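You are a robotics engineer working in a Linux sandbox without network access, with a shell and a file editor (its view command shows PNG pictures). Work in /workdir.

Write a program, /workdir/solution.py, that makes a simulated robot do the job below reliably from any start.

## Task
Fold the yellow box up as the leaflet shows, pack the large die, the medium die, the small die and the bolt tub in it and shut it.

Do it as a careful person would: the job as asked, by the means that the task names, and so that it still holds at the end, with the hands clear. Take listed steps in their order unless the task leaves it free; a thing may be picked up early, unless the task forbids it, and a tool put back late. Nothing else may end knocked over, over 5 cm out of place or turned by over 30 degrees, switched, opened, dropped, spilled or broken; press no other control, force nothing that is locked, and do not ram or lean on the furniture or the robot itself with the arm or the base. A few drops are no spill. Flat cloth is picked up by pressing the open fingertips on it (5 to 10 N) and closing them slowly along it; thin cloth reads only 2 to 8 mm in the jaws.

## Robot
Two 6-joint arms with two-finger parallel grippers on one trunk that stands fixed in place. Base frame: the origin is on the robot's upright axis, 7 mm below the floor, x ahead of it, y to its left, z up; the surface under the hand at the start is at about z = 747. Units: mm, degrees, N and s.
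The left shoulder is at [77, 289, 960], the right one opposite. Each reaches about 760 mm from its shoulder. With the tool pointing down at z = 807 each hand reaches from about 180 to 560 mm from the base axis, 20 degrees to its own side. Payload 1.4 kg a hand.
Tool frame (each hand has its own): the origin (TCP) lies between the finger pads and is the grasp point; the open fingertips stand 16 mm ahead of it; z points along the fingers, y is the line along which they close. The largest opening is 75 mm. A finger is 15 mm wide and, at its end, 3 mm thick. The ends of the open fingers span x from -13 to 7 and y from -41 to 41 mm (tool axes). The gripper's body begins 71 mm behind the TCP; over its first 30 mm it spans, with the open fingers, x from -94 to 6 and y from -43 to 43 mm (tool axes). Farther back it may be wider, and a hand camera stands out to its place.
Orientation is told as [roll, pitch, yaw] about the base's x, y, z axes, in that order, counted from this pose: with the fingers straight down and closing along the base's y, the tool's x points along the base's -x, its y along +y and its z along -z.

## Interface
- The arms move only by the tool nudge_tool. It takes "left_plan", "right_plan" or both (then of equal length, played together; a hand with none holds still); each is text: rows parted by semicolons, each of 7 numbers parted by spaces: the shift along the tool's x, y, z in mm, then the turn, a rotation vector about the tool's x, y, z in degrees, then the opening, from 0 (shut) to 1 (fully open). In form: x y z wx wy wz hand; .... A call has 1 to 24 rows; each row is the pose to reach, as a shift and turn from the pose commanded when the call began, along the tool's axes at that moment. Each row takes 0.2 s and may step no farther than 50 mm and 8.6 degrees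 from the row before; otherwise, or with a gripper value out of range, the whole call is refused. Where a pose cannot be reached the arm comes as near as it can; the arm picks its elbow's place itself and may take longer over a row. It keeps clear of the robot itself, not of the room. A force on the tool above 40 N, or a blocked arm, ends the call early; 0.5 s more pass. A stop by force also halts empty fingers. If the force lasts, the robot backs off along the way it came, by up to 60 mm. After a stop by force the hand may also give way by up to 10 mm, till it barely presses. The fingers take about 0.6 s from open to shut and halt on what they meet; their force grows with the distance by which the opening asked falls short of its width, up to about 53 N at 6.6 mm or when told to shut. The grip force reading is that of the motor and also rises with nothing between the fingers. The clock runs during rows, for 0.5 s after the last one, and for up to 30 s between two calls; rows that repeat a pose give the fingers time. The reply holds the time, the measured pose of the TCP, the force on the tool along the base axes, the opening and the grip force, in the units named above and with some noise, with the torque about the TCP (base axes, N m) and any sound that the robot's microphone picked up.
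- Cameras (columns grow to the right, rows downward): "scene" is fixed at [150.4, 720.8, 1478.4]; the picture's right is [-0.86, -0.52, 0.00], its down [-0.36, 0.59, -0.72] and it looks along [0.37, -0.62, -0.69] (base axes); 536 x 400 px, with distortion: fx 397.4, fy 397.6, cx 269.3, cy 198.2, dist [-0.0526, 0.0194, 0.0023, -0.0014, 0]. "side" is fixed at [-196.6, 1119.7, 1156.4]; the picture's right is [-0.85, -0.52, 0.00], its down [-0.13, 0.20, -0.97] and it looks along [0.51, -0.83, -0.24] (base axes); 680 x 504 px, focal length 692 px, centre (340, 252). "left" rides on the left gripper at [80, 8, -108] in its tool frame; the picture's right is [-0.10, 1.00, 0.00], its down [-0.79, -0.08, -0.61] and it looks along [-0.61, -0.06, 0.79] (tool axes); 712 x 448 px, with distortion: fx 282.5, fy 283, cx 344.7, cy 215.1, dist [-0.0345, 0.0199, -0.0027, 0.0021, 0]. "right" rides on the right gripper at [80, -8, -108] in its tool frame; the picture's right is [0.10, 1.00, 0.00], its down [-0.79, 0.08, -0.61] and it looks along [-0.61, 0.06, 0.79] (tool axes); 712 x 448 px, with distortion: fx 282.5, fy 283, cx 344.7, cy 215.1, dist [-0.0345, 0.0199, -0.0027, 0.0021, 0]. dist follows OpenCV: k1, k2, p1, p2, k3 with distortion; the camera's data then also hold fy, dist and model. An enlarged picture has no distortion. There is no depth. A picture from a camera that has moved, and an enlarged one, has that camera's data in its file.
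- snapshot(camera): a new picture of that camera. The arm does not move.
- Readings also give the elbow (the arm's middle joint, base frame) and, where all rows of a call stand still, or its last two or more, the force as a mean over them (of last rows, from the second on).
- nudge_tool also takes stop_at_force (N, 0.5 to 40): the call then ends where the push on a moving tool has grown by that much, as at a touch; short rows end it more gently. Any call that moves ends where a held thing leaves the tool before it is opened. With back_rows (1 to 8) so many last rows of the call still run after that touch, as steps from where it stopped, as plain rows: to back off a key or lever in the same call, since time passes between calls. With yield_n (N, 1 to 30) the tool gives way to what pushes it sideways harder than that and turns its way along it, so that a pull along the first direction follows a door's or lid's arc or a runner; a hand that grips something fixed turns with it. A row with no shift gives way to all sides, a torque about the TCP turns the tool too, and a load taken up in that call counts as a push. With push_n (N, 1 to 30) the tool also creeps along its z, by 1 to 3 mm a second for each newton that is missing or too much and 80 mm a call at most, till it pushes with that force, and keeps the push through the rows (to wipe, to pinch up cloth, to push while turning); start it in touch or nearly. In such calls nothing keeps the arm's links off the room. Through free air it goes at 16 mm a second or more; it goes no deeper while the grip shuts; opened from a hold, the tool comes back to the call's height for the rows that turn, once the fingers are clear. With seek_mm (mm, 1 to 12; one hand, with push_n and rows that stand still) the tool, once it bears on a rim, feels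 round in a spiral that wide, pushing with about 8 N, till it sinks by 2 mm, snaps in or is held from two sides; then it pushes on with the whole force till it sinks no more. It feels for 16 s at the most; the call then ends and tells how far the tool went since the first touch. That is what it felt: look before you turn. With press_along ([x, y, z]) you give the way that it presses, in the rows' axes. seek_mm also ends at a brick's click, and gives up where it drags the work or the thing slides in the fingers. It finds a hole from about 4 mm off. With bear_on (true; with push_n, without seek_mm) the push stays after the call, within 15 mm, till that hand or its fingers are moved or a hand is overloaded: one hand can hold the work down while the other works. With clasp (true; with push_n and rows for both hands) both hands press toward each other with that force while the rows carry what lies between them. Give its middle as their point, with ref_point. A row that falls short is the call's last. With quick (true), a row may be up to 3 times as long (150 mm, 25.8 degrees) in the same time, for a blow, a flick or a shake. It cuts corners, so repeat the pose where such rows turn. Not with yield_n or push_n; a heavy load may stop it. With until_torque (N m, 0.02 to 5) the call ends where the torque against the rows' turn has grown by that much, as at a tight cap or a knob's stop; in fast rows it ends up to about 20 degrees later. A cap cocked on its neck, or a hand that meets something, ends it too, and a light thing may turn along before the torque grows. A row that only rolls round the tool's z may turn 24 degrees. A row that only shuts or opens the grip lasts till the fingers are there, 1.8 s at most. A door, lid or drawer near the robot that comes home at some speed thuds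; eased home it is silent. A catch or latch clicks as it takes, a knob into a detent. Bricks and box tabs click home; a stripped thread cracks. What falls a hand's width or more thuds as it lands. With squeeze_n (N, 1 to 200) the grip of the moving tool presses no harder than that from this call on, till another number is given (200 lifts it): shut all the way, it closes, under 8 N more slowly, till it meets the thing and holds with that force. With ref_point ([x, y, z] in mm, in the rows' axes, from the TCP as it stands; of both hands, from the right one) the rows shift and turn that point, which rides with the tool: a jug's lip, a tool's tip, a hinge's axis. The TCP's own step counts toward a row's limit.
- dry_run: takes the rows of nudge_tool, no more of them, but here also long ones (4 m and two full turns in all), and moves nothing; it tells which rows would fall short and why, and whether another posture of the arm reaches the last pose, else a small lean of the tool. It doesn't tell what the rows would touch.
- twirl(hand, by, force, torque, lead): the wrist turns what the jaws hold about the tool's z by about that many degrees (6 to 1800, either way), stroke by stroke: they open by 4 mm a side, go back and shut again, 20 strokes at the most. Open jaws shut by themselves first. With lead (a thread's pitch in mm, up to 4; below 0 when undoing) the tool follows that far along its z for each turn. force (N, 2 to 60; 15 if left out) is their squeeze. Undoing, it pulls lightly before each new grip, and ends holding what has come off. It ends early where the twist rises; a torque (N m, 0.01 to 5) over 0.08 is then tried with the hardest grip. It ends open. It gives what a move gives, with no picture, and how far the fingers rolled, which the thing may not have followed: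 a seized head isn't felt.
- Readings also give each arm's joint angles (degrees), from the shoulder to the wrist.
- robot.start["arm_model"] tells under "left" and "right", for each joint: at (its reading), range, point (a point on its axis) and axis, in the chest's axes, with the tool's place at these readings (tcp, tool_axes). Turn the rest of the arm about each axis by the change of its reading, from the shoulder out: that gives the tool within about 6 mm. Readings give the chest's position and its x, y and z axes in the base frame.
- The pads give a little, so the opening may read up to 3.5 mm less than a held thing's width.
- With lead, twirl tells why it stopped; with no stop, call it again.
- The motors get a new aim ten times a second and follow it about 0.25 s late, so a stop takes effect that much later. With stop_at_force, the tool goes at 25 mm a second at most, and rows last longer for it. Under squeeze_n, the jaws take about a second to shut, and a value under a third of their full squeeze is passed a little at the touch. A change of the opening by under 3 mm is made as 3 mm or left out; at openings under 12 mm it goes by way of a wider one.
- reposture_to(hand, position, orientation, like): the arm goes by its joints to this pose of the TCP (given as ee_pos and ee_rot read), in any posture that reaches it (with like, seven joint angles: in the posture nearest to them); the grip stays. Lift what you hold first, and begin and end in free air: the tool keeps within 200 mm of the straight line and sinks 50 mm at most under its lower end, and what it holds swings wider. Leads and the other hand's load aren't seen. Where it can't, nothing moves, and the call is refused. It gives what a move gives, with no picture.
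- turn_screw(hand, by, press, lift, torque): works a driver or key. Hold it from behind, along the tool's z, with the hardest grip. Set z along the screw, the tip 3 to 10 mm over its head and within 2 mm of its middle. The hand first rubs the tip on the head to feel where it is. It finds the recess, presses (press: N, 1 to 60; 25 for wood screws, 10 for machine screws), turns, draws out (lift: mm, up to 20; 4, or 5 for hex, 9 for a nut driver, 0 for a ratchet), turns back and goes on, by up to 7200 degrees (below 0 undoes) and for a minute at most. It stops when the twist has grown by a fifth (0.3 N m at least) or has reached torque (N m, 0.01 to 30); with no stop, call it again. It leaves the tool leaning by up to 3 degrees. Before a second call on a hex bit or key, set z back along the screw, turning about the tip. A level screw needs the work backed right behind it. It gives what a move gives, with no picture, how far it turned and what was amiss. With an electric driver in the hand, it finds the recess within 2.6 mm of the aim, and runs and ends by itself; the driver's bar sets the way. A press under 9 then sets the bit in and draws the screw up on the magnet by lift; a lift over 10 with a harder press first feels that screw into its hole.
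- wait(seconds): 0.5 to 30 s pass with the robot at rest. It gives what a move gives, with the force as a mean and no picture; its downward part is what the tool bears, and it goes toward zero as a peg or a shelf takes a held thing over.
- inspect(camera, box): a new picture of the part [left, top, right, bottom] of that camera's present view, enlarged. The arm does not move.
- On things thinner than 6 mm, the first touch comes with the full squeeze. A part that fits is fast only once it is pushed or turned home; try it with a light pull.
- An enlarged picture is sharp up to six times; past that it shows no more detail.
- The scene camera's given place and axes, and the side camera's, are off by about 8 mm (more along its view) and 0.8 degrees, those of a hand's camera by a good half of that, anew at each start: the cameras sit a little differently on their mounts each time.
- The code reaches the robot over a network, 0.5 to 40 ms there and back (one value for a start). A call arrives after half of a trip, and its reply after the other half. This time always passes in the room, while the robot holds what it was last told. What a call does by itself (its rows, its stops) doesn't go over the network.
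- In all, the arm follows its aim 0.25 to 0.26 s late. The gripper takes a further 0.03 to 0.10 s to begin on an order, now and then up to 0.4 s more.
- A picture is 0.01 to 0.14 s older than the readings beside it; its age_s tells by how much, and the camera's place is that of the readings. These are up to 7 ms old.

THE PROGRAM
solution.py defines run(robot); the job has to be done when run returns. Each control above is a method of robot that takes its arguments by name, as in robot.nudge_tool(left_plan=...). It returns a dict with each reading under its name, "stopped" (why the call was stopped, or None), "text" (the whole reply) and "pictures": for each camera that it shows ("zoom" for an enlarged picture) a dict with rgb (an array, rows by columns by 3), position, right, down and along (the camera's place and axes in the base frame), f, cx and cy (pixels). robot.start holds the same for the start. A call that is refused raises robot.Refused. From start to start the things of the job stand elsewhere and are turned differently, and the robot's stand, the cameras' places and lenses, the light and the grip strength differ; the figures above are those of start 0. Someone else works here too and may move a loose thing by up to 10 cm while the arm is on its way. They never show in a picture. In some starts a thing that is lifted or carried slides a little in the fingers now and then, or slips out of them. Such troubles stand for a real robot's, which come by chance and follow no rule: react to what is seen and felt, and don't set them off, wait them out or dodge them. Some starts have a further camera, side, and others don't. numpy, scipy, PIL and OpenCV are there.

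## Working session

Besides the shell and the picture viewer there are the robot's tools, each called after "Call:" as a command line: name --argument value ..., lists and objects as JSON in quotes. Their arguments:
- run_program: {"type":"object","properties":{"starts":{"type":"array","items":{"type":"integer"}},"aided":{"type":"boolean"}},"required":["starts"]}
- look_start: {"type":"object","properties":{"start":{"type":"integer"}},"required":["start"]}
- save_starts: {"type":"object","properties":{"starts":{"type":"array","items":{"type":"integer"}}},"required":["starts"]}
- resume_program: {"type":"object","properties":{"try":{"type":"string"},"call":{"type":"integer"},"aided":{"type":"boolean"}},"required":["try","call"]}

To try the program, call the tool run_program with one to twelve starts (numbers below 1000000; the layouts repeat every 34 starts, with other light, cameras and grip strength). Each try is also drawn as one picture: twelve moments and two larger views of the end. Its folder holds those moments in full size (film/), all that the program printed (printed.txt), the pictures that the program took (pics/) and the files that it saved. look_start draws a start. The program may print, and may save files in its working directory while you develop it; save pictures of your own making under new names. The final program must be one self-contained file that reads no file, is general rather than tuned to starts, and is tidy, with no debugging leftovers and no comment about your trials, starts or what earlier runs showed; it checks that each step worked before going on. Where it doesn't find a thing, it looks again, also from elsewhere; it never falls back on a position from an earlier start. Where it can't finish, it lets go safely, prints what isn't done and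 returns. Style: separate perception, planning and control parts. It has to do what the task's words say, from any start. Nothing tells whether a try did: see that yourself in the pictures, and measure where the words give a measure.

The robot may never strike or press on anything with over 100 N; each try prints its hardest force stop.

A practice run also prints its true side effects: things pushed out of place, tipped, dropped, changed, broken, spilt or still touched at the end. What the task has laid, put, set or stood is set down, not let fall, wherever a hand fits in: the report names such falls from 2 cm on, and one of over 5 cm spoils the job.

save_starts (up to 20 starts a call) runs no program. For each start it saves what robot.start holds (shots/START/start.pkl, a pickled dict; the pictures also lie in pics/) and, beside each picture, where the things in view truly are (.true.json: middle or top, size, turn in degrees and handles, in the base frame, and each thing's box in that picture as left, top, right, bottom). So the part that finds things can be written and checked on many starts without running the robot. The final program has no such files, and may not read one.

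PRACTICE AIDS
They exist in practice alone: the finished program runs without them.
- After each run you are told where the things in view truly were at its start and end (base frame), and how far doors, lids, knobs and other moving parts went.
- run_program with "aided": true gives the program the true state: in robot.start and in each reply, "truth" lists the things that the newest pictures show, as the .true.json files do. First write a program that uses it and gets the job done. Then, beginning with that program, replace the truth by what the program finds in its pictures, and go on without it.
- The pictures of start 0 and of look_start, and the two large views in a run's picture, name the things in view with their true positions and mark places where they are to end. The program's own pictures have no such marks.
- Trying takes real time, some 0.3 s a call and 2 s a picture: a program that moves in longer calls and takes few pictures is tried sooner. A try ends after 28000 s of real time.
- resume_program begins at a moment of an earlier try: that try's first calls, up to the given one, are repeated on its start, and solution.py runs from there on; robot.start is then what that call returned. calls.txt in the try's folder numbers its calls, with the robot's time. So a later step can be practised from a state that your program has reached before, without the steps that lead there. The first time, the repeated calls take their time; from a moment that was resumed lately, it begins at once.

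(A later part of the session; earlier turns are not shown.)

Call:
run_program --starts '[714,715,716,717,718,719,720,721,722,723,724,725]'

```text
start 714: the program ran to its end; ended at 2386 s after 1119 calls; force stops 3, the hardest at 40 N; side effects: none; picture: runs/164_start714/film.png
truly, at the start (base frame, mm): yellow box middle [499.0, 177.0, 748.0], turned 2.0 degrees; large die middle [520.0, -139.0, 763.0], turned 152.0 degrees; yellow box inside top [498.0, 179.0, 750.0], turned 2.0 degrees; medium die middle [669.0, -88.0, 762.0], turned -169.0 degrees; small die middle [420.0, -53.0, 761.0], turned -62.0 degrees; bolt tub middle [431.0, -197.0, 762.0], turned 60.0 degrees; yellow box left side middle [388.0, 174.0, 748.0], turned to 0.0 degrees (shut 90.0, open 0.0); yellow box left front ear middle [391.0, 77.0, 748.0], turned to -0.0 degrees (shut 90.0, open 0.0); yellow box left back ear middle [386.0, 270.0, 748.0], turned to 0.0 degrees (shut 90.0, open 0.0); yellow box front wall middle [501.0, 82.0, 748.0], turned to -0.0 degrees (shut 90.0, open 0.0); yellow box wall top middle [502.0, 54.0, 748.0], turned to -0.0 degrees (shut 90.0, open 0.0); yellow box inner wall middle [503.0, 27.0, 748.0], turned to 0.0 degrees (shut 90.0, open 0.0); yellow box back wall middle [496.0, 273.0, 748.0], turned to -0.0 degrees (shut 90.0, open 0.0); yellow box left lid wing middle [393.0, 364.0, 748.0], turned to 0.0 degrees (shut 90.0, open 0.0); yellow box lid middle [494.0, 364.0, 748.0], turned to -0.0 degrees (shut 90.0, open 0.0); yellow box right side middle [609.0, 180.0, 748.0], turned to 0.0 degrees (shut 90.0, open 0.0)
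truly, at the end (base frame, mm): yellow box middle [382.0, 78.0, 748.0], turned -1.0 degrees; large die middle [346.0, 104.0, 766.0], turned -8.0 degrees; yellow box inside top [382.0, 80.0, 750.0], turned -1.0 degrees; medium die middle [420.0, 101.0, 765.0], turned -129.0 degrees; small die middle [346.0, 53.0, 764.0], turned 99.0 degrees; bolt tub middle [417.0, 50.0, 765.0], turned 139.0 degrees; caddy middle [454.0, 693.0, 760.0], turned -83.0 degrees
truly, parts that move: yellow box left side turns from 90 (shut) to 0 (open) degrees: 0 at the start, 0 to 142.9 on the way, 89.6 at the end; yellow box left front ear turns from 90 (shut) to 0 (open) degrees: -0 at the start, -16.3 to 158.6 on the way, 89.6 at the end; yellow box left back ear turns from 90 (shut) to 0 (open) degrees: 0 at the start, -16.4 to 164.9 on the way, 89.5 at the end; yellow box front wall turns from 90 (shut) to 0 (open) degrees: -0 at the start, -8.1 to 90.5 on the way, 89.4 at the end; yellow box wall top turns from 90 (shut) to 0 (open) degrees: -0 at the start, -0.2 to 97.5 on the way, 90.2 at the end; yellow box inner wall turns from 90 (shut) to 0 (open) degrees: 0 at the start, -1.5 to 100.9 on the way, 89 at the end; yellow box back wall turns from 90 (shut) to 0 (open) degrees: -0 at the start, -0.7 to 90.7 on the way, 88.1 at the end; yellow box left lid wing turns from 90 (shut) to 0 (open) degrees: 0 at the start, 0 to 163.1 on the way, 96.1 at the end
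Trying again: stopped in row 18 (left hand): the force on the tool passed its limit at 40 N (the readings are from after the stop); the commanded pose is now the measured one
Trying again: stopped in row 1 (left hand): the force on the tool passed its limit at 40 N (the readings are from after the stop); the commanded pose is now the measured one
Trying again: stopped in row 21 (left hand): the force on the tool passed its limit at 40 N (the readings are from after the stop); the commanded pose is now the measured one
Trying again: something is in the right hand's way
Trying again: something is in the right hand's way
The box is folded, packed and shut.

start 715: the program ran to its end; ended at 1932 s after 952 calls; force stops 0; side effects: none; picture: runs/164_start715/film.png
truly, at the start (base frame, mm): yellow box middle [525.0, 206.0, 739.0], turned 23.0 degrees; large die middle [564.0, -11.0, 754.0], turned 168.0 degrees; yellow box inside top [524.0, 208.0, 741.0], turned 23.0 degrees; medium die middle [386.0, -36.0, 753.0], turned -171.0 degrees; small die middle [451.0, -69.0, 752.0], turned 135.0 degrees; bolt tub middle [378.0, 120.0, 753.0], turned -174.0 degrees; yellow box left back ear middle [386.0, 250.0, 739.0], turned to 0.0 degrees (shut 90.0, open 0.0); yellow box left lid wing middle [358.0, 340.0, 739.0], turned to 0.0 degrees (shut 90.0, open 0.0); yellow box left side middle [423.0, 162.0, 739.0], turned to 0.0 degrees (shut 90.0, open 0.0); yellow box back wall middle [487.0, 294.0, 739.0], turned to -0.0 degrees (shut 90.0, open 0.0); yellow box left front ear middle [462.0, 73.0, 739.0], turned to -0.0 degrees (shut 90.0, open 0.0); yellow box lid middle [451.0, 377.0, 739.0], turned to 0.0 degrees (shut 90.0, open 0.0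); yellow box lid flap middle [416.0, 456.0, 739.0], turned to 0.0 degrees (shut 90.0, open 0.0); yellow box front wall middle [563.0, 119.0, 739.0], turned to -0.0 degrees (shut 90.0, open 0.0); yellow box right lid wing middle [541.0, 420.0, 739.0], turned to 0.0 degrees (shut 90.0, open 0.0); yellow box right back ear middle [588.0, 338.0, 739.0], turned to 0.0 degrees (shut 90.0, open 0.0)
truly, at the end (base frame, mm): yellow box middle [389.0, 39.0, 739.0], turned 20.0 degrees; large die middle [412.0, 73.0, 757.0], turned -143.0 degrees; medium die middle [344.0, 51.0, 756.0], turned 57.0 degrees; small die middle [427.0, 28.0, 755.0], turned 134.0 degrees; bolt tub middle [358.0, 2.0, 756.0], turned 165.0 degrees; yellow box back wall middle [365.0, 107.0, 763.0], turned to 87.5 degrees (shut 90.0, open 0.0); yellow box left back ear middle [310.0, 83.0, 763.0], turned to 89.6 degrees (shut 90.0, open 0.0); yellow box right back ear middle [422.0, 123.0, 763.0], turned to 89.4 degrees (shut 90.0, open 0.0); yellow box left front ear middle [359.0, -45.0, 763.0], turned to 89.6 degrees (shut 90.0, open 0.0); yellow box lid middle [387.0, 45.0, 785.0], turned to 94.2 degrees (shut 90.0, open 0.0); yellow box left lid wing middle [312.0, 16.0, 767.0], turned to 95.0 degrees (shut 90.0, open 0.0); yellow box left side middle [308.0, 9.0, 763.0], turned to 89.7 degrees (shut 90.0, open 0.0); yellow box right lid wing middle [463.0, 70.0, 767.0], turned to 97.5 degrees (shut 90.0, open 0.0); yellow box wall top middle [413.0, -26.0, 787.0], turned to 86.4 degrees (shut 90.0, open 0.0); yellow box right side middle [471.0, 68.0, 763.0], turned to 89.7 degrees (shut 90.0, open 0.0); yellow box front wall middle [414.0, -29.0, 763.0], turned to 89.4 degrees (shut 90.0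, open 0.0)
truly, parts that move: yellow box left back ear turns from 90 (shut) to 0 (open) degrees: 0 at the start, -16 to 164.5 on the way, 89.6 at the end; yellow box left lid wing turns from 90 (shut) to 0 (open) degrees: 0 at the start, 0 to 161.6 on the way, 95 at the end; yellow box left side turns from 90 (shut) to 0 (open) degrees: 0 at the start, 0 to 142.6 on the way, 89.7 at the end; yellow box back wall turns from 90 (shut) to 0 (open) degrees: -0 at the start, -1.3 to 90.7 on the way, 87.5 at the end; yellow box left front ear turns from 90 (shut) to 0 (open) degrees: -0 at the start, -16 to 159 on the way, 89.6 at the end; yellow box lid turns from 90 (shut) to 0 (open) degrees: 0 at the start, -0.5 to 94.2 on the way, 94.2 at the end; yellow box lid flap turns from 90 (shut) to 0 (open) degrees: 0 at the start, 0 to 115.1 on the way, 85.5 at the end; yellow box front wall turns from 90 (shut) to 0 (open) degrees: -0 at the start, -6.8 to 91.9 on the way, 89.4 at the end
The box is folded, packed and shut.

start 716: the program ran to its end; ended at 2153 s after 1004 calls; force stops 0; side effects: none; picture: runs/164_start716/film.png
truly, at the start (base frame, mm): yellow box middle [434.0, 75.0, 737.0], turned -38.0 degrees; large die middle [303.0, -249.0, 752.0], turned 79.0 degrees; yellow box inside top [435.0, 76.0, 738.0], turned -38.0 degrees; medium die middle [459.0, -245.0, 750.0], turned -93.0 degrees; small die middle [369.0, -311.0, 749.0], turned -131.0 degrees; bolt tub middle [288.0, -319.0, 751.0], turned -86.0 degrees; yellow box left front ear middle [287.0, 66.0, 737.0], turned to -0.0 degrees (shut 90.0, open 0.0); yellow box inner wall middle [342.0, -43.0, 737.0], turned to 0.0 degrees (shut 90.0, open 0.0); yellow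 box wall top middle [358.0, -22.0, 737.0], turned to -0.0 degrees (shut 90.0, open 0.0); yellow box front wall middle [375.0, 0.0, 737.0], turned to -0.0 degrees (shut 90.0, open 0.0); yellow box left side middle [347.0, 143.0, 737.0], turned to 0.0 degrees (shut 90.0, open 0.0); yellow box right front ear middle [461.0, -70.0, 737.0], turned to -0.0 degrees (shut 90.0, open 0.0); yellow box left back ear middle [406.0, 218.0, 737.0], turned to 0.0 degrees (shut 90.0, open 0.0); yellow box right side middle [521.0, 7.0, 737.0], turned to 0.0 degrees (shut 90.0, open 0.0); yellow box back wall middle [493.0, 150.0, 737.0], turned to -0.0 degrees (shut 90.0, open 0.0); yellow box right back ear middle [580.0, 82.0, 737.0], turned to 0.0 degrees (shut 90.0, open 0.0)
truly, at the end (base frame, mm): yellow box middle [457.0, -41.0, 737.0], turned 19.0 degrees; large die middle [480.0, -7.0, 755.0], turned -32.0 degrees; yellow box inside top [456.0, -40.0, 738.0], turned 19.0 degrees; medium die middle [411.0, -33.0, 753.0], turned -163.0 degrees; small die middle [423.0, -72.0, 752.0], turned -31.0 degrees; bolt tub middle [495.0, -50.0, 754.0], turned -36.0 degrees; yellow box left front ear middle [425.0, -125.0, 761.0], turned to 89.6 degrees (shut 90.0, open 0.0); yellow box left side middle [375.0, -70.0, 761.0], turned to 89.7 degrees (shut 90.0, open 0.0); caddy middle [529.0, 553.0, 748.0], turned -97.0 degrees; yellow box left lid wing middle [380.0, -64.0, 764.0], turned to 96.7 degrees (shut 90.0, open 0.0); yellow box wall top middle [479.0, -106.0, 785.0], turned to 89.8 degrees (shut 90.0, open 0.0); yellow box front wall middle [481.0, -109.0, 761.0], turned to 89.4 degrees (shut 90.0, open 0.0); yellow box inner wall middle [478.0, -102.0, 761.0], turned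 to 89.4 degrees (shut 90.0, open 0.0); yellow box lid flap middle [477.0, -98.0, 759.0], turned to 84.8 degrees (shut 90.0, open 0.0)
truly, parts that move: yellow box left front ear turns from 90 (shut) to 0 (open) degrees: -0 at the start, -25.7 to 160.3 on the way, 89.6 at the end; yellow box inner wall turns from 90 (shut) to 0 (open) degrees: 0 at the start, -1.6 to 104.3 on the way, 89.4 at the end; yellow box wall top turns from 90 (shut) to 0 (open) degrees: -0 at the start, -0.3 to 96.9 on the way, 89.8 at the end; yellow box front wall turns from 90 (shut) to 0 (open) degrees: -0 at the start, -3.4 to 90.5 on the way, 89.4 at the end; yellow box left side turns from 90 (shut) to 0 (open) degrees: 0 at the start, 0 to 146.5 on the way, 89.7 at the end; yellow box right front ear turns from 90 (shut) to 0 (open) degrees: -0 at the start, -24 to 157.4 on the way, 89.6 at the end; yellow box left back ear turns from 90 (shut) to 0 (open) degrees: 0 at the start, -25.7 to 164.3 on the way, 89.9 at the end; yellow box right side turns from 90 (shut) to 0 (open) degrees: 0 at the start, 0 to 145.5 on the way, 89.7 at the end
Trying again: the small die is not where it was
The box is folded, packed and shut.

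start 717: the program ran to its end; ended at 1691 s after 897 calls; force stops 0; side effects: none; picture: runs/164_start717/film.png
truly, at the start (base frame, mm): yellow box middle [302.0, 69.0, 733.0], turned 28.0 degrees; large die middle [486.0, -205.0, 748.0], turned 104.0 degrees; yellow box inside top [301.0, 70.0, 735.0], turned 28.0 degrees; medium die middle [428.0, -128.0, 747.0], turned 1.0 degrees; small die middle [556.0, 46.0, 746.0], turned 58.0 degrees; bolt tub middle [567.0, -61.0, 747.0], turned -37.0 degrees; yellow box back wall middle [257.0, 153.0, 733.0], turned to -0.0 degrees (shut 90.0, open 0.0); yellow box right side middle [399.0, 121.0, 733.0], turned to 0.0 degrees (shut 90.0, open 0.0); yellow box front wall middle [347.0, -16.0, 733.0], turned to -0.0 degrees (shut 90.0, open 0.0); yellow box right back ear middle [354.0, 205.0, 733.0], turned to 0.0 degrees (shut 90.0, open 0.0); yellow box left side middle [204.0, 17.0, 733.0], turned to -0.0 degrees (shut 90.0, open 0.0); yellow box wall top middle [360.0, -40.0, 733.0], turned to -0.0 degrees (shut 90.0, open 0.0); yellow box right front ear middle [445.0, 35.0, 733.0], turned to -0.0 degrees (shut 90.0, open 0.0); yellow box left back ear middle [160.0, 101.0, 733.0], turned to 0.0 degrees (shut 90.0, open 0.0); yellow box inner wall middle [373.0, -63.0, 733.0], turned to 0.0 degrees (shut 90.0, open 0.0); yellow box lid middle [214.0, 233.0, 733.0], turned to -0.0 degrees (shut 90.0, open 0.0)
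truly, at the end (base frame, mm): yellow box middle [401.0, -53.0, 733.0], turned 19.0 degrees; large die middle [423.0, -15.0, 751.0], turned 4.0 degrees; yellow box inside top [400.0, -52.0, 735.0], turned 19.0 degrees; medium die middle [354.0, -40.0, 750.0], turned 151.0 degrees; small die middle [433.0, -54.0, 749.0], turned 31.0 degrees; bolt tub middle [372.0, -89.0, 750.0], turned 53.0 degrees; caddy middle [-22.0, 472.0, 745.0], turned -43.0 degrees; yellow box left front ear middle [369.0, -137.0, 758.0], turned to 89.6 degrees (shut 90.0, open 0.0); die box leaflet middle [551.0, 284.0, 865.0], turned -48.0 degrees; yellow box wall top middle [424.0, -118.0, 781.0], turned to 89.9 degrees (shut 90.0, open 0.0); yellow box left side middle [319.0, -82.0, 758.0], turned to 89.7 degrees (shut 90.0, open 0.0); yellow box left lid wing middle [323.0, -75.0, 760.0], turned to 93.2 degrees (shut 90.0, open 0.0); yellow box front wall middle [425.0, -121.0, 758.0], turned to 89.4 degrees (shut 90.0, open 0.0); caddy leaflet middle [114.0, 747.0, 865.0], turned -43.0 degrees; yellow box inner wall middle [422.0, -114.0, 758.0], turned to 89.2 degrees (shut 90.0, open 0.0); yellow box lid flap middle [421.0, -110.0, 755.0], turned to 84.5 degrees (shut 90.0, open 0.0)
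truly, parts that move: yellow box back wall turns from 90 (shut) to 0 (open) degrees: -0 at the start, -2 to 90.6 on the way, 87.6 at the end; yellow box right side turns from 90 (shut) to 0 (open) degrees: 0 at the start, 0 to 147.3 on the way, 89.7 at the end; yellow box front wall turns from 90 (shut) to 0 (open) degrees: -0 at the start, -6.6 to 91.7 on the way, 89.4 at the end; yellow box right back ear turns from 90 (shut) to 0 (open) degrees: 0 at the start, -28.3 to 164.2 on the way, 89.9 at the end; yellow box left side turns from 90 (shut) to 0 (open) degrees: -0 at the start, -0 to 145.9 on the way, 89.7 at the end; yellow box wall top turns from 90 (shut) to 0 (open) degrees: -0 at the start, -0.2 to 98.4 on the way, 89.9 at the end; yellow box right front ear turns from 90 (shut) to 0 (open) degrees: -0 at the start, -28.3 to 138.8 on the way, 89.6 at the end; yellow box left back ear turns from 90 (shut) to 0 (open) degrees: 0 at the start, -24 to 165.1 on the way, 89.9 at the end
The box is folded, packed and shut.

start 718: the program ran to its end; ended at 1754 s after 874 calls; force stops 1, the hardest at 40 N; side effects: none; picture: runs/164_start718/film.png
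truly, at the start (base frame, mm): yellow box middle [429.0, 81.0, 745.0], turned 18.0 degrees; large die middle [612.0, -105.0, 760.0], turned 111.0 degrees; yellow box inside top [428.0, 82.0, 747.0], turned 18.0 degrees; medium die middle [350.0, -98.0, 759.0], turned 103.0 degrees; small die middle [351.0, -180.0, 758.0], turned -103.0 degrees; bolt tub middle [507.0, -184.0, 759.0], turned -66.0 degrees; yellow box left back ear middle [294.0, 137.0, 745.0], turned to 0.0 degrees (shut 90.0, open 0.0); yellow box left side middle [324.0, 46.0, 745.0], turned to -0.0 degrees (shut 90.0, open 0.0); yellow box back wall middle [399.0, 172.0, 745.0], turned to -0.0 degrees (shut 90.0, open 0.0); yellow box left lid wing middle [275.0, 230.0, 745.0], turned to 0.0 degrees (shut 90.0, open 0.0); yellow box lid middle [371.0, 258.0, 745.0], turned to 0.0 degrees (shut 90.0, open 0.0); yellow box left front ear middle [354.0, -46.0, 745.0], turned to -0.0 degrees (shut 90.0, open 0.0); yellow box front wall middle [459.0, -10.0, 745.0], turned to -0.0 degrees (shut 90.0, open 0.0); yellow box right back ear middle [504.0, 206.0, 745.0], turned to 0.0 degrees (shut 90.0, open 0.0); yellow box lid flap middle [344.0, 340.0, 745.0], turned to 0.0 degrees (shut 90.0, open 0.0); yellow box wall top middle [467.0, -36.0, 745.0], turned to -0.0 degrees (shut 90.0, open 0.0)
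truly, at the end (base frame, mm): yellow box middle [363.0, 31.0, 745.0], turned 9.0 degrees; large die middle [394.0, 63.0, 763.0], turned 151.0 degrees; yellow box inside top [363.0, 32.0, 747.0], turned 9.0 degrees; medium die middle [318.0, 51.0, 762.0], turned 154.0 degrees; small die middle [404.0, 13.0, 761.0], turned -4.0 degrees; bolt tub middle [331.0, 3.0, 762.0], turned -67.0 degrees; yellow box right back ear middle [411.0, 107.0, 770.0], turned to 90.7 degrees (shut 90.0, open 0.0); yellow box back wall middle [352.0, 102.0, 770.0], turned to 87.6 degrees (shut 90.0, open 0.0); caddy middle [431.0, 670.0, 757.0], turned -89.0 degrees; yellow box left back ear middle [294.0, 88.0, 770.0], turned to 90.8 degrees (shut 90.0, open 0.0); die box leaflet middle [715.0, 238.0, 877.0], turned -92.0 degrees; yellow box lid middle [362.0, 37.0, 791.0], turned to 94.4 degrees (shut 90.0, open 0.0); yellow box right lid wing middle [442.0, 48.0, 773.0], turned to 96.5 degrees (shut 90.0, open 0.0); yellow box right side middle [449.0, 44.0, 770.0], turned to 89.7 degrees (shut 90.0, open 0.0); yellow box left front ear middle [318.0, -46.0, 770.0], turned to 89.6 degrees (shut 90.0, open 0.0); yellow box left lid wing middle [283.0, 22.0, 773.0], turned to 95.1 degrees (shut 90.0, open 0.0)
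truly, parts that move: yellow box left back ear turns from 90 (shut) to 0 (open) degrees: 0 at the start, -22.3 to 165.6 on the way, 90.8 at the end; yellow box left side turns from 90 (shut) to 0 (open) degrees: -0 at the start, -0 to 146.4 on the way, 89.5 at the end; yellow box back wall turns from 90 (shut) to 0 (open) degrees: -0 at the start, -1.3 to 90.7 on the way, 87.6 at the end; yellow box left lid wing turns from 90 (shut) to 0 (open) degrees: 0 at the start, 0 to 161.4 on the way, 95.1 at the end; yellow box lid turns from 90 (shut) to 0 (open) degrees: 0 at the start, -0.3 to 94.4 on the way, 94.4 at the end; yellow box left front ear turns from 90 (shut) to 0 (open) degrees: -0 at the start, -22.2 to 159 on the way, 89.6 at the end; yellow box front wall turns from 90 (shut) to 0 (open) degrees: -0 at the start, -7.3 to 90.5 on the way, 89.4 at the end; yellow box right back ear turns from 90 (shut) to 0 (open) degrees: 0 at the start, -25.7 to 165.1 on the way, 90.7 at the end
Trying again: stopped in row 21 (left hand): the force on the tool passed its limit at 40 N (the readings are from after the stop); the commanded pose is now the measured one
The box is folded, packed and shut.

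start 719: the program ran to its end; ended at 1513 s after 765 calls; force stops 0; side effects: none; picture: runs/164_start719/film.png
truly, at the start (base frame, mm): yellow box middle [435.0, 94.0, 736.0], turned -28.0 degrees; large die middle [593.0, -89.0, 751.0], turned 166.0 degrees; yellow box inside top [436.0, 96.0, 737.0], turned -28.0 degrees; medium die middle [335.0, -105.0, 749.0], turned -46.0 degrees; small die middle [478.0, -168.0, 748.0], turned -178.0 degrees; bolt tub middle [626.0, -168.0, 750.0], turned 85.0 degrees; yellow box left side middle [337.0, 146.0, 736.0], turned to 0.0 degrees (shut 90.0, open 0.0); yellow box left front ear middle [292.0, 59.0, 736.0], turned to -0.0 degrees (shut 90.0, open 0.0); yellow box front wall middle [391.0, 9.0, 736.0], turned to -0.0 degrees (shut 90.0, open 0.0); yellow box left back ear middle [382.0, 230.0, 736.0], turned to 0.0 degrees (shut 90.0, open 0.0); yellow box wall top middle [378.0, -15.0, 736.0], turned to -0.0 degrees (shut 90.0, open 0.0); yellow box inner wall middle [366.0, -39.0, 736.0], turned to 0.0 degrees (shut 90.0, open 0.0); yellow box back wall middle [480.0, 179.0, 736.0], turned to -0.0 degrees (shut 90.0, open 0.0); yellow box left lid wing middle [435.0, 308.0, 736.0], turned to 0.0 degrees (shut 90.0, open 0.0); yellow box right side middle [533.0, 43.0, 736.0], turned to 0.0 degrees (shut 90.0, open 0.0); yellow box right front ear middle [488.0, -43.0, 736.0], turned to -0.0 degrees (shut 90.0, open 0.0)
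truly, at the end (base frame, mm): yellow box middle [393.0, 17.0, 736.0], turned -1.0 degrees; large die middle [427.0, 45.0, 754.0], turned -164.0 degrees; yellow box inside top [393.0, 18.0, 737.0], turned -1.0 degrees; medium die middle [355.0, 46.0, 752.0], turned 14.0 degrees; small die middle [427.0, -8.0, 751.0], turned -90.0 degrees; bolt tub middle [352.0, -6.0, 753.0], turned 174.0 degrees; yellow box left back ear middle [335.0, 86.0, 760.0], turned to 89.4 degrees (shut 90.0, open 0.0); yellow box back wall middle [394.0, 89.0, 760.0], turned to 87.5 degrees (shut 90.0, open 0.0); yellow box wall top middle [392.0, -52.0, 784.0], turned to 91.4 degrees (shut 90.0, open 0.0); caddy middle [516.0, 643.0, 747.0], turned -93.0 degrees; yellow box right back ear middle [454.0, 84.0, 760.0], turned to 89.4 degrees (shut 90.0, open 0.0); yellow box front wall middle [392.0, -55.0, 760.0], turned to 89.4 degrees (shut 90.0, open 0.0); yellow box left front ear middle [335.0, -51.0, 760.0], turned to 89.6 degrees (shut 90.0, open 0.0); yellow box inner wall middle [392.0, -48.0, 760.0], turned to 87.8 degrees (shut 90.0, open 0.0); yellow box right front ear middle [449.0, -53.0, 760.0], turned to 89.6 degrees (shut 90.0, open 0.0); yellow box lid flap middle [392.0, -44.0, 759.0], turned to 85.1 degrees (shut 90.0, open 0.0)
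truly, parts that move: yellow box left side turns from 90 (shut) to 0 (open) degrees: 0 at the start, 0 to 145.9 on the way, 89.7 at the end; yellow box left front ear turns from 90 (shut) to 0 (open) degrees: -0 at the start, -25.9 to 159.3 on the way, 89.6 at the end; yellow box front wall turns from 90 (shut) to 0 (open) degrees: -0 at the start, -7.6 to 90.9 on the way, 89.4 at the end; yellow box left back ear turns from 90 (shut) to 0 (open) degrees: 0 at the start, -25.9 to 164 on the way, 89.4 at the end; yellow box wall top turns from 90 (shut) to 0 (open) degrees: -0 at the start, -0.2 to 97.2 on the way, 91.4 at the end; yellow box inner wall turns from 90 (shut) to 0 (open) degrees: 0 at the start, 0 to 104.5 on the way, 87.8 at the end; yellow box back wall turns from 90 (shut) to 0 (open) degrees: -0 at the start, -2.7 to 90.5 on the way, 87.5 at the end; yellow box left lid wing turns from 90 (shut) to 0 (open) degrees: 0 at the start, 0 to 163.3 on the way, 95.2 at the end
The box is folded, packed and shut.

start 720: the program ran to its end; ended at 1727 s after 918 calls; force stops 0; side effects: none; picture: runs/164_start720/film.png
truly, at the start (base frame, mm): yellow box middle [364.0, 117.0, 736.0], turned 26.0 degrees; large die middle [669.0, 3.0, 751.0], turned 122.0 degrees; yellow box inside top [363.0, 118.0, 737.0], turned 26.0 degrees; medium die middle [488.0, -173.0, 749.0], turned 60.0 degrees; small die middle [444.0, -103.0, 748.0], turned 62.0 degrees; bolt tub middle [593.0, -31.0, 750.0], turned 22.0 degrees; yellow box back wall middle [321.0, 203.0, 736.0], turned to -0.0 degrees (shut 90.0, open 0.0); yellow box left back ear middle [223.0, 154.0, 736.0], turned to 0.0 degrees (shut 90.0, open 0.0); yellow box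 left side middle [264.0, 68.0, 736.0], turned to 0.0 degrees (shut 90.0, open 0.0); yellow box lid middle [281.0, 284.0, 736.0], turned to 0.0 degrees (shut 90.0, open 0.0); yellow box front wall middle [406.0, 31.0, 736.0], turned to -0.0 degrees (shut 90.0, open 0.0); yellow box left lid wing middle [190.0, 242.0, 736.0], turned to 0.0 degrees (shut 90.0, open 0.0); yellow box right back ear middle [421.0, 251.0, 736.0], turned to 0.0 degrees (shut 90.0, open 0.0); yellow box right side middle [463.0, 166.0, 736.0], turned to 0.0 degrees (shut 90.0, open 0.0); yellow box left front ear middle [308.0, -19.0, 736.0], turned to -0.0 degrees (shut 90.0, open 0.0); yellow box wall top middle [418.0, 6.0, 736.0], turned to -0.0 degrees (shut 90.0, open 0.0)
truly, at the end (base frame, mm): yellow box middle [414.0, 18.0, 736.0], turned 20.0 degrees; large die middle [438.0, 58.0, 754.0], turned 113.0 degrees; yellow box inside top [414.0, 20.0, 737.0], turned 20.0 degrees; medium die middle [368.0, 28.0, 752.0], turned 7.0 degrees; small die middle [452.0, 7.0, 751.0], turned 49.0 degrees; bolt tub middle [383.0, -15.0, 753.0], turned 109.0 degrees; caddy middle [57.0, 533.0, 747.0], turned -51.0 degrees; die box leaflet middle [550.0, 332.0, 867.0], turned -62.0 degrees; yellow box back wall middle [390.0, 87.0, 760.0], turned to 88.1 degrees (shut 90.0, open 0.0); yellow box left back ear middle [335.0, 62.0, 760.0], turned to 90.3 degrees (shut 90.0, open 0.0); yellow box right back ear middle [447.0, 103.0, 760.0], turned to 90.3 degrees (shut 90.0, open 0.0); yellow box left front ear middle [384.0, -65.0, 760.0], turned to 89.6 degrees (shut 90.0, open 0.0); caddy leaflet middle [227.0, 787.0, 867.0], turned -51.0 degrees; yellow box wall top middle [438.0, -46.0,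 784.0], turned to 88.6 degrees (shut 90.0, open 0.0); yellow box lid middle [412.0, 25.0, 780.0], turned to 94.8 degrees (shut 90.0, open 0.0); yellow box left side middle [333.0, -11.0, 760.0], turned to 89.7 degrees (shut 90.0, open 0.0)
truly, parts that move: yellow box back wall turns from 90 (shut) to 0 (open) degrees: -0 at the start, -2.5 to 90.7 on the way, 88.1 at the end; yellow box left back ear turns from 90 (shut) to 0 (open) degrees: 0 at the start, -24.7 to 165.2 on the way, 90.3 at the end; yellow box left side turns from 90 (shut) to 0 (open) degrees: 0 at the start, 0 to 146.3 on the way, 89.7 at the end; yellow box lid turns from 90 (shut) to 0 (open) degrees: 0 at the start, -0.5 to 94.8 on the way, 94.8 at the end; yellow box front wall turns from 90 (shut) to 0 (open) degrees: -0 at the start, -7.3 to 90.9 on the way, 89.4 at the end; yellow box left lid wing turns from 90 (shut) to 0 (open) degrees: 0 at the start, 0 to 164.8 on the way, 96 at the end; yellow box right back ear turns from 90 (shut) to 0 (open) degrees: 0 at the start, -21.4 to 164.6 on the way, 90.3 at the end; yellow box right side turns from 90 (shut) to 0 (open) degrees: 0 at the start, 0 to 146 on the way, 89.7 at the end
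The box is folded, packed and shut.

start 721: the program ran to its end; ended at 1643 s after 783 calls; force stops 0; side effects: none; picture: runs/164_start721/film.png
truly, at the start (base frame, mm): yellow box middle [483.0, 167.0, 750.0], turned 19.0 degrees; large die middle [570.0, -85.0, 765.0], turned 109.0 degrees; yellow box inside top [483.0, 169.0, 751.0], turned 19.0 degrees; medium die middle [538.0, -234.0, 763.0], turned 4.0 degrees; small die middle [447.0, -81.0, 762.0], turned 117.0 degrees; bolt tub middle [356.0, -157.0, 764.0], turned 23.0 degrees; yellow box left side middle [379.0, 132.0, 750.0], turned to 0.0 degrees (shut 90.0, open 0.0); yellow box left back ear middle [348.0, 222.0, 750.0], turned to 0.0 degrees (shut 90.0, open 0.0); yellow box left front ear middle [410.0, 40.0, 750.0], turned to -0.0 degrees (shut 90.0, open 0.0); yellow box back wall middle [453.0, 258.0, 750.0], turned to -0.0 degrees (shut 90.0, open 0.0); yellow box left lid wing middle [328.0, 315.0, 750.0], turned to 0.0 degrees (shut 90.0, open 0.0); yellow box front wall middle [514.0, 76.0, 750.0], turned to -0.0 degrees (shut 90.0, open 0.0); yellow box wall top middle [523.0, 51.0, 750.0], turned to -0.0 degrees (shut 90.0, open 0.0); yellow box inner wall middle [531.0, 25.0, 750.0], turned to 0.0 degrees (shut 90.0, open 0.0); yellow box lid middle [424.0, 344.0, 750.0], turned to -0.0 degrees (shut 90.0, open 0.0); yellow box right side middle [588.0, 203.0, 750.0], turned to 0.0 degrees (shut 90.0, open 0.0)
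truly, at the end (base frame, mm): yellow box middle [391.0, 37.0, 750.0], turned 20.0 degrees; large die middle [411.0, 75.0, 768.0], turned 128.0 degrees; yellow box inside top [390.0, 38.0, 751.0], turned 20.0 degrees; medium die middle [346.0, 52.0, 766.0], turned -106.0 degrees; small die middle [363.0, 1.0, 765.0], turned -64.0 degrees; bolt tub middle [431.0, 27.0, 767.0], turned 122.0 degrees; yellow box left front ear middle [361.0, -47.0, 774.0], turned to 89.6 degrees (shut 90.0, open 0.0); yellow box wall top middle [415.0, -28.0, 798.0], turned to 91.2 degrees (shut 90.0, open 0.0); caddy middle [525.0, 676.0, 761.0], turned -91.0 degrees; yellow box front wall middle [416.0, -31.0, 774.0], turned to 89.4 degrees (shut 90.0, open 0.0); yellow box inner wall middle [413.0, -24.0, 774.0], turned to 87.9 degrees (shut 90.0, open 0.0); yellow box lid flap middle [412.0, -20.0, 773.0], turned to 84.8 degrees (shut 90.0, open 0.0); yellow box right front ear middle [468.0, -7.0, 774.0], turned to 89.6 degrees (shut 90.0, open 0.0); yellow box back wall middle [365.0, 105.0, 774.0], turned to 87.5 degrees (shut 90.0, open 0.0)
truly, parts that move: yellow box left side turns from 90 (shut) to 0 (open) degrees: 0 at the start, 0 to 142.8 on the way, 89.6 at the end; yellow box left back ear turns from 90 (shut) to 0 (open) degrees: 0 at the start, -16.5 to 164.5 on the way, 89.4 at the end; yellow box left front ear turns from 90 (shut) to 0 (open) degrees: -0 at the start, -16.5 to 160.1 on the way, 89.6 at the end; yellow box back wall turns from 90 (shut) to 0 (open) degrees: -0 at the start, -1.4 to 90.6 on the way, 87.5 at the end; yellow box left lid wing turns from 90 (shut) to 0 (open) degrees: 0 at the start, 0 to 164 on the way, 95.1 at the end; yellow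 box front wall turns from 90 (shut) to 0 (open) degrees: -0 at the start, -2.6 to 90.9 on the way, 89.4 at the end; yellow box wall top turns from 90 (shut) to 0 (open) degrees: -0 at the start, -0.1 to 97.5 on the way, 91.2 at the end; yellow box inner wall turns from 90 (shut) to 0 (open) degrees: 0 at the start, 0 to 106 on the way, 87.9 at the end
The box is folded, packed and shut.

start 722: the program ran to its end; ended at 1444 s after 738 calls; force stops 0; side effects: none; picture: runs/164_start722/film.png
truly, at the start (base frame, mm): yellow box middle [466.0, 101.0, 732.0], turned 26.0 degrees; large die middle [678.0, -170.0, 747.0], turned -24.0 degrees; yellow box inside top [465.0, 103.0, 733.0], turned 26.0 degrees; medium die middle [441.0, -220.0, 745.0], turned 43.0 degrees; small die middle [528.0, -248.0, 744.0], turned 37.0 degrees; bolt tub middle [569.0, -174.0, 746.0], turned -102.0 degrees; yellow box left back ear middle [324.0, 138.0, 732.0], turned to 0.0 degrees (shut 90.0, open 0.0); yellow box left side middle [366.0, 52.0, 732.0], turned to 0.0 degrees (shut 90.0, open 0.0); yellow box left lid wing middle [292.0, 227.0, 732.0], turned to 0.0 degrees (shut 90.0, open 0.0); yellow box back wall middle [423.0, 187.0, 732.0], turned to -0.0 degrees (shut 90.0, open 0.0); yellow box left front ear middle [409.0, -35.0, 732.0], turned to -0.0 degrees (shut 90.0, open 0.0); yellow box lid middle [383.0, 268.0, 732.0], turned to -0.0 degrees (shut 90.0, open 0.0); yellow box front wall middle [508.0, 15.0, 732.0], turned to -0.0 degrees (shut 90.0, open 0.0); yellow box lid flap middle [345.0, 345.0, 732.0], turned to 0.0 degrees (shut 90.0, open 0.0); yellow box wall top middle [520.0, -9.0, 732.0], turned to -0.0 degrees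 (shut 90.0, open 0.0); yellow box inner wall middle [532.0, -34.0, 732.0], turned to -0.0 degrees (shut 90.0, open 0.0)
truly, at the end (base frame, mm): yellow box middle [449.0, -7.0, 732.0], turned 19.0 degrees; large die middle [473.0, 26.0, 750.0], turned 47.0 degrees; yellow box inside top [449.0, -6.0, 733.0], turned 19.0 degrees; medium die middle [403.0, 4.0, 748.0], turned -27.0 degrees; small die middle [421.0, -41.0, 747.0], turned -102.0 degrees; bolt tub middle [489.0, -19.0, 749.0], turned -1.0 degrees; caddy middle [528.0, 608.0, 743.0], turned -90.0 degrees; yellow box back wall middle [425.0, 61.0, 756.0], turned to 87.6 degrees (shut 90.0, open 0.0); yellow box left front ear middle [417.0, -91.0, 756.0], turned to 89.6 degrees (shut 90.0, open 0.0); yellow box left back ear middle [370.0, 37.0, 756.0], turned to 90.0 degrees (shut 90.0, open 0.0); yellow box right back ear middle [483.0, 76.0, 756.0], turned to 90.0 degrees (shut 90.0, open 0.0); yellow box left side middle [367.0, -36.0, 756.0], turned to 89.7 degrees (shut 90.0, open 0.0); yellow box left lid wing middle [372.0, -29.0, 759.0], turned to 98.0 degrees (shut 90.0, open 0.0); yellow box wall top middle [472.0, -72.0, 780.0], turned to 90.9 degrees (shut 90.0, open 0.0); yellow box front wall middle [473.0, -75.0, 756.0], turned to 89.4 degrees (shut 90.0, open 0.0); yellow box inner wall middle [470.0, -69.0, 756.0], turned to 88.3 degrees (shut 90.0, open 0.0)
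truly, parts that move: yellow box left back ear turns from 90 (shut) to 0 (open) degrees: 0 at the start, -24.8 to 165.7 on the way, 90 at the end; yellow box left side turns from 90 (shut) to 0 (open) degrees: 0 at the start, 0 to 146.6 on the way, 89.7 at the end; yellow box left lid wing turns from 90 (shut) to 0 (open) degrees: 0 at the start, 0 to 166.3 on the way, 98 at the end; yellow box back wall turns from 90 (shut) to 0 (open) degrees: -0 at the start, -3.7 to 90.6 on the way, 87.6 at the end; yellow box left front ear turns from 90 (shut) to 0 (open) degrees: -0 at the start, -24.7 to 159 on the way, 89.6 at the end; yellow box lid turns from 90 (shut) to 0 (open) degrees: -0 at the start, -0.1 to 94.7 on the way, 94.7 at the end; yellow box front wall turns from 90 (shut) to 0 (open) degrees: -0 at the start, -8 to 91.2 on the way, 89.4 at the end; yellow box lid flap turns from 90 (shut) to 0 (open) degrees: 0 at the start, 0 to 113.5 on the way, 84.9 at the end
The box is folded, packed and shut.

start 723: the program ran to its end; ended at 1764 s after 906 calls; force stops 0; side effects: none; picture: runs/164_start723/film.png
truly, at the start (base frame, mm): yellow box middle [479.0, 133.0, 732.0], turned -6.0 degrees; large die middle [534.0, -87.0, 747.0], turned 179.0 degrees; yellow box inside top [479.0, 134.0, 733.0], turned -6.0 degrees; medium die middle [631.0, -113.0, 745.0], turned -131.0 degrees; small die middle [438.0, -178.0, 744.0], turned 42.0 degrees; bolt tub middle [515.0, -175.0, 746.0], turned -110.0 degrees; yellow box left front ear middle [359.0, 47.0, 732.0], turned to -0.0 degrees (shut 90.0, open 0.0); yellow box left side middle [368.0, 144.0, 732.0], turned to -0.0 degrees (shut 90.0, open 0.0); yellow box inner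 wall middle [464.0, -17.0, 732.0], turned to 0.0 degrees (shut 90.0, open 0.0); yellow box wall top middle [466.0, 10.0, 732.0], turned to -0.0 degrees (shut 90.0, open 0.0); yellow box left back ear middle [378.0, 238.0, 732.0], turned to 0.0 degrees (shut 90.0, open 0.0); yellow box front wall middle [469.0, 37.0, 732.0], turned to -0.0 degrees (shut 90.0, open 0.0); yellow box back wall middle [488.0, 228.0, 732.0], turned to -0.0 degrees (shut 90.0, open 0.0); yellow box right front ear middle [579.0, 25.0, 732.0], turned to -0.0 degrees (shut 90.0, open 0.0); yellow box left lid wing middle [398.0, 331.0, 732.0], turned to 0.0 degrees (shut 90.0, open 0.0); yellow box right side middle [589.0, 122.0, 732.0], turned to 0.0 degrees (shut 90.0, open 0.0)
truly, at the end (base frame, mm): yellow box middle [421.0, 36.0, 732.0], turned 0.0 degrees; large die middle [383.0, 61.0, 750.0], turned 0.0 degrees; yellow box inside top [421.0, 38.0, 733.0], turned 0.0 degrees; medium die middle [453.0, 59.0, 748.0], turned -100.0 degrees; small die middle [457.0, 14.0, 747.0], turned 132.0 degrees; bolt tub middle [403.0, 9.0, 749.0], turned -68.0 degrees; yellow box left back ear middle [362.0, 104.0, 755.0], turned to 89.5 degrees (shut 90.0, open 0.0); yellow box back wall middle [421.0, 109.0, 756.0], turned to 87.5 degrees (shut 90.0, open 0.0); yellow box right back ear middle [481.0, 105.0, 756.0], turned to 89.4 degrees (shut 90.0, open 0.0); yellow box lid middle [421.0, 43.0, 777.0], turned to 94.6 degrees (shut 90.0, open 0.0); yellow box left lid wing middle [341.0, 40.0, 759.0], turned to 95.6 degrees (shut 90.0, open 0.0); yellow box wall top middle [422.0, -33.0, 780.0], turned to 91.7 degrees (shut 90.0, open 0.0); yellow box left side middle [335.0, 36.0, 756.0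], turned to 91.2 degrees (shut 90.0, open 0.0); caddy middle [538.0, 670.0, 743.0], turned -87.0 degrees; yellow box front wall middle [422.0, -36.0, 756.0], turned to 89.4 degrees (shut 90.0, open 0.0); yellow box left front ear middle [365.0, -33.0, 755.0], turned to 89.6 degrees (shut 90.0, open 0.0)
truly, parts that move: yellow box left front ear turns from 90 (shut) to 0 (open) degrees: -0 at the start, -21.5 to 159.6 on the way, 89.6 at the end; yellow box left side turns from 90 (shut) to 0 (open) degrees: -0 at the start, -0 to 144.3 on the way, 91.2 at the end; yellow box inner wall turns from 90 (shut) to 0 (open) degrees: 0 at the start, -1.3 to 105.3 on the way, 87.5 at the end; yellow box wall top turns from 90 (shut) to 0 (open) degrees: -0 at the start, -0.3 to 97.7 on the way, 91.7 at the end; yellow box left back ear turns from 90 (shut) to 0 (open) degrees: 0 at the start, -21.5 to 164.6 on the way, 89.5 at the end; yellow box front wall turns from 90 (shut) to 0 (open) degrees: -0 at the start, -7 to 90.5 on the way, 89.4 at the end; yellow box back wall turns from 90 (shut) to 0 (open) degrees: -0 at the start, -1.5 to 90.6 on the way, 87.5 at the end; yellow box right front ear turns from 90 (shut) to 0 (open) degrees: -0 at the start, -18.8 to 155.6 on the way, 89.6 at the end
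The box is folded, packed and shut.

start 724: the program ran to its end; ended at 1543 s after 789 calls; force stops 1, the hardest at 40 N; side effects: none; picture: runs/164_start724/film.png
truly, at the start (base frame, mm): yellow box middle [433.0, 79.0, 733.0], turned 8.0 degrees; large die middle [606.0, -165.0, 748.0], turned -45.0 degrees; yellow box inside top [433.0, 81.0, 734.0], turned 8.0 degrees; medium die middle [403.0, -212.0, 746.0], turned 47.0 degrees; small die middle [490.0, -215.0, 745.0], turned 85.0 degrees; bolt tub middle [366.0, -135.0, 747.0], turned 47.0 degrees; yellow box left side middle [324.0, 64.0, 733.0], turned to 0.0 degrees (shut 90.0, open 0.0); yellow box left back ear middle [311.0, 159.0, 733.0], turned to 0.0 degrees (shut 90.0, open 0.0); yellow box left front ear middle [337.0, -32.0, 733.0], turned to -0.0 degrees (shut 90.0, open 0.0); yellow box inner wall middle [454.0, -69.0, 733.0], turned to 0.0 degrees (shut 90.0, open 0.0); yellow box wall top middle [450.0, -43.0, 733.0], turned to -0.0 degrees (shut 90.0, open 0.0); yellow box left lid wing middle [309.0, 253.0, 733.0], turned to 0.0 degrees (shut 90.0, open 0.0); yellow box back wall middle [420.0, 174.0, 733.0], turned to -0.0 degrees (shut 90.0, open 0.0); yellow box front wall middle [446.0, -15.0, 733.0], turned to -0.0 degrees (shut 90.0, open 0.0); yellow box lid middle [408.0, 264.0, 733.0], turned to -0.0 degrees (shut 90.0, open 0.0); yellow box right side middle [543.0, 94.0, 733.0], turned to 0.0 degrees (shut 90.0, open 0.0)
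truly, at the end (base frame, mm): yellow box middle [444.0, 4.0, 733.0], turned 10.0 degrees; large die middle [473.0, 42.0, 751.0], turned 24.0 degrees; yellow box inside top [444.0, 6.0, 734.0], turned 10.0 degrees; medium die middle [401.0, 27.0, 749.0], turned -12.0 degrees; small die middle [412.0, -25.0, 748.0], turned -176.0 degrees; bolt tub middle [479.0, -13.0, 750.0], turned 78.0 degrees; caddy middle [451.0, 637.0, 744.0], turned -90.0 degrees; yellow box left front ear middle [400.0, -73.0, 757.0], turned to 89.6 degrees (shut 90.0, open 0.0); yellow box wall top middle [456.0, -63.0, 781.0], turned to 89.6 degrees (shut 90.0, open 0.0); yellow box front wall middle [457.0, -66.0, 757.0], turned to 89.4 degrees (shut 90.0, open 0.0); yellow box inner wall middle [456.0, -59.0, 757.0], turned to 89.5 degrees (shut 90.0, open 0.0); yellow box lid flap middle [455.0, -55.0, 754.0], turned to 84.4 degrees (shut 90.0, open 0.0); yellow box left side middle [359.0, -11.0, 757.0], turned to 89.7 degrees (shut 90.0, open 0.0); yellow box left lid wing middle [365.0, -5.0, 759.0], turned to 96.1 degrees (shut 90.0, open 0.0); yellow box right front ear middle [513.0, -53.0, 757.0], turned to 89.6 degrees (shut 90.0, open 0.0)
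truly, parts that move: yellow box left side turns from 90 (shut) to 0 (open) degrees: 0 at the start, 0 to 142.8 on the way, 89.7 at the end; yellow box left back ear turns from 90 (shut) to 0 (open) degrees: 0 at the start, -15.8 to 164.5 on the way, 89.8 at the end; yellow box left front ear turns from 90 (shut) to 0 (open) degrees: -0 at the start, -15.8 to 159.2 on the way, 89.6 at the end; yellow box inner wall turns from 90 (shut) to 0 (open) degrees: 0 at the start, 0 to 108.8 on the way, 89.5 at the end; yellow box wall top turns from 90 (shut) to 0 (open) degrees: -0 at the start, -0.3 to 96.3 on the way, 89.6 at the end; yellow box left lid wing turns from 90 (shut) to 0 (open) degrees: 0 at the start, 0 to 163.6 on the way, 96.1 at the end; yellow box back wall turns from 90 (shut) to 0 (open) degrees: -0 at the start, -4.5 to 90.6 on the way, 87.6 at the end; yellow box front wall turns from 90 (shut) to 0 (open) degrees: -0 at the start, -7 to 90.6 on the way, 89.4 at the end
Trying again: stopped in row 21 (left hand): the force on the tool passed its limit at 40 N (the readings are from after the stop); the commanded pose is now the measured one
The box is folded, packed and shut.

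start 725: the program ran to its end; ended at 2699 s after 1223 calls; force stops 0; side effects: none; picture: runs/164_start725/film.png
truly, at the start (base frame, mm): yellow box middle [326.0, 104.0, 744.0], turned 50.0 degrees; large die middle [511.0, -81.0, 759.0], turned 87.0 degrees; yellow box inside top [325.0, 105.0, 746.0], turned 50.0 degrees; medium die middle [616.0, -60.0, 758.0], turned -134.0 degrees; small die middle [412.0, -118.0, 757.0], turned 33.0 degrees; bolt tub middle [475.0, -171.0, 758.0], turned -154.0 degrees; yellow box back wall middle [252.0, 165.0, 744.0], turned to -0.0 degrees (shut 90.0, open 0.0); yellow box left side middle [256.0, 19.0, 744.0], turned to 0.0 degrees (shut 90.0, open 0.0); yellow box front wall middle [400.0, 43.0, 744.0], turned to -0.0 degrees (shut 90.0, open 0.0); yellow box right side middle [396.0, 189.0, 744.0], turned to 0.0 degrees (shut 90.0, open 0.0); yellow box wall top middle [421.0, 26.0, 744.0], turned to -0.0 degrees (shut 90.0, open 0.0); yellow box left back ear middle [182.0, 80.0, 744.0], turned to 0.0 degrees (shut 90.0, open 0.0); yellow box left front ear middle [331.0, -43.0, 744.0], turned to -0.0 degrees (shut 90.0, open 0.0); yellow box right back ear middle [323.0, 250.0, 744.0], turned to 0.0 degrees (shut 90.0, open 0.0); yellow box inner wall middle [442.0, 9.0, 744.0], turned to 0.0 degrees (shut 90.0, open 0.0); yellow box right front ear middle [472.0, 127.0, 744.0], turned to -0.0 degrees (shut 90.0, open 0.0)
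truly, at the end (base frame, mm): yellow box middle [336.0, -9.0, 744.0], turned 20.0 degrees; large die middle [511.0, -81.0, 759.0], turned 87.0 degrees; yellow box inside top [335.0, -8.0, 746.0], turned 20.0 degrees; medium die middle [616.0, -60.0, 758.0], turned -134.0 degrees; small die middle [414.0, -128.0, 757.0], turned 35.0 degrees; bolt tub middle [475.0, -171.0, 758.0], turned -154.0 degrees; yellow box lid flap middle [243.0, 245.0, 765.0], turned to 0.3 degrees (shut 90.0, open 0.0); yellow box right lid wing middle [366.0, 202.0, 757.0], turned to 0.5 degrees (shut 90.0, open 0.0); yellow box lid middle [272.0, 165.0, 757.0], turned to -1.8 degrees (shut 90.0, open 0.0); caddy middle [5.0, 512.0, 756.0], turned -52.0 degrees; yellow box left lid wing middle [177.0, 134.0, 757.0], turned to 1.2 degrees (shut 90.0, open 0.0); yellow box left front ear middle [302.0, -97.0, 773.0], turned to 84.1 degrees (shut 90.0, open 0.0); yellow box wall top middle [370.0, -105.0, 785.0], turned to 41.2 degrees (shut 90.0, open 0.0); yellow box inner wall middle [363.0, -84.0, 796.0], turned to 68.2 degrees (shut 90.0, open 0.0); yellow box front wall middle [365.0, -91.0, 763.0], turned to 51.1 degrees (shut 90.0, open 0.0); yellow box back wall middle [303.0, 80.0, 747.0], turned to 7.3 degrees (shut 90.0, open 0.0)
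truly, parts that move: yellow box back wall turns from 90 (shut) to 0 (open) degrees: -0 at the start, -1.7 to 25.9 on the way, 7.3 at the end; yellow box left side turns from 90 (shut) to 0 (open) degrees: 0 at the start, 0 to 144.9 on the way, 80.3 at the end; yellow box front wall turns from 90 (shut) to 0 (open) degrees: -0 at the start, -6.5 to 93.7 on the way, 51.1 at the end; yellow box right side turns from 90 (shut) to 0 (open) degrees: 0 at the start, 0 to 147 on the way, 83.5 at the end; yellow box wall top turns from 90 (shut) to 0 (open) degrees: -0 at the start, -0.5 to 74.4 on the way, 41.2 at the end; yellow box left back ear turns from 90 (shut) to 0 (open) degrees: 0 at the start, -17.9 to 165.2 on the way, 89.9 at the end; yellow box left front ear turns from 90 (shut) to 0 (open) degrees: -0 at the start, -17.9 to 159.2 on the way, 84.1 at the end; yellow box right back ear turns from 90 (shut) to 0 (open) degrees: 0 at the start, -25.8 to 164 on the way, 88.9 at the end
Not done: folding the box, packing the box, shutting the box (the roll does not fold)
```

```bash
cd /workdir; ls runs/164_start714/film | tail -4; ls runs/164_start714/pics | tail -8; cat tmp/pv.py; tail -5 runs/164_start725/calls.txt; ls runs/164_start725/pics | grep png | tail -70 | tr '\n' ' '
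```

```text
08_1241s.png
09_1611s.png
10_1991s.png
11_2386s.png
992_right.json
992_right.png
993_zoom.json
993_zoom.png
994_zoom.json
994_zoom.png
998_right.json
998_right.png
"""pv.py RUN from to width cols [filter]"""
exec(open('/workdir/tmp/lib.py').read())
r,a,b,w,c=sys.argv[1],*map(int,sys.argv[2:6]); ims=[]
for f in sorted(glob.glob(f'/workdir/runs/{r}/pics/*.png'),key=lambda f:int(os.path.basename(f).split('_')[0])):
    n=os.path.basename(f)[:-4]
    if a<=int(n.split('_')[0])<=b and (len(sys.argv)<7 or any(x in n for x in sys.argv[6].split(','))):
        im=np.array(Image.open(f).convert('RGB')); im=cv2.resize(im,(w,w*3//4 if 'zoom' in n else w*im.shape[0]//im.shape[1]),interpolation=cv2.INTER_AREA); cv2.putText(im,n,(3,16),0,.5,(255,255,255),2); ims.append(im)
grid(ims,c)
1219 2690.9 s nudge_tool
1220 2692.2 s nudge_tool
1221 2693.0 s reposture_to
1222 2697.9 s nudge_tool
1223 2698.6 s reposture_to
793_side.png 796_left.png 801_right.png 802_zoom.png 803_zoom.png 806_zoom.png 807_zoom.png 810_right.png 816_left.png 817_zoom.png 818_zoom.png 828_left.png 829_zoom.png 830_zoom.png 836_zoom.png 837_zoom.png 858_right.png 859_zoom.png 860_zoom.png 866_left.png 871_right.png 872_zoom.png 873_zoom.png 876_scene.png 877_side.png 879_left.png 882_right.png 883_zoom.png 884_zoom.png 887_scene.png 888_side.png 891_left.png 896_right.png 897_zoom.png 898_zoom.png 901_zoom.png 902_zoom.png 905_right.png 907_right.png 909_right.png 911_right.png 913_right.png 915_right.png 919_zoom.png 920_zoom.png 923_right.png 926_right.png 928_right.png 930_right.png 933_right.png 934_zoom.png 935_zoom.png 943_right.png 944_zoom.png 945_zoom.png 953_zoom.png 954_zoom.png 968_right.png 969_zoom.png 970_zoom.png 975_zoom.png 976_zoom.png 979_right.png 981_right.png 986_left.png 987_zoom.png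 988_zoom.png 995_left.png 996_zoom.png 997_zoom.png 
```

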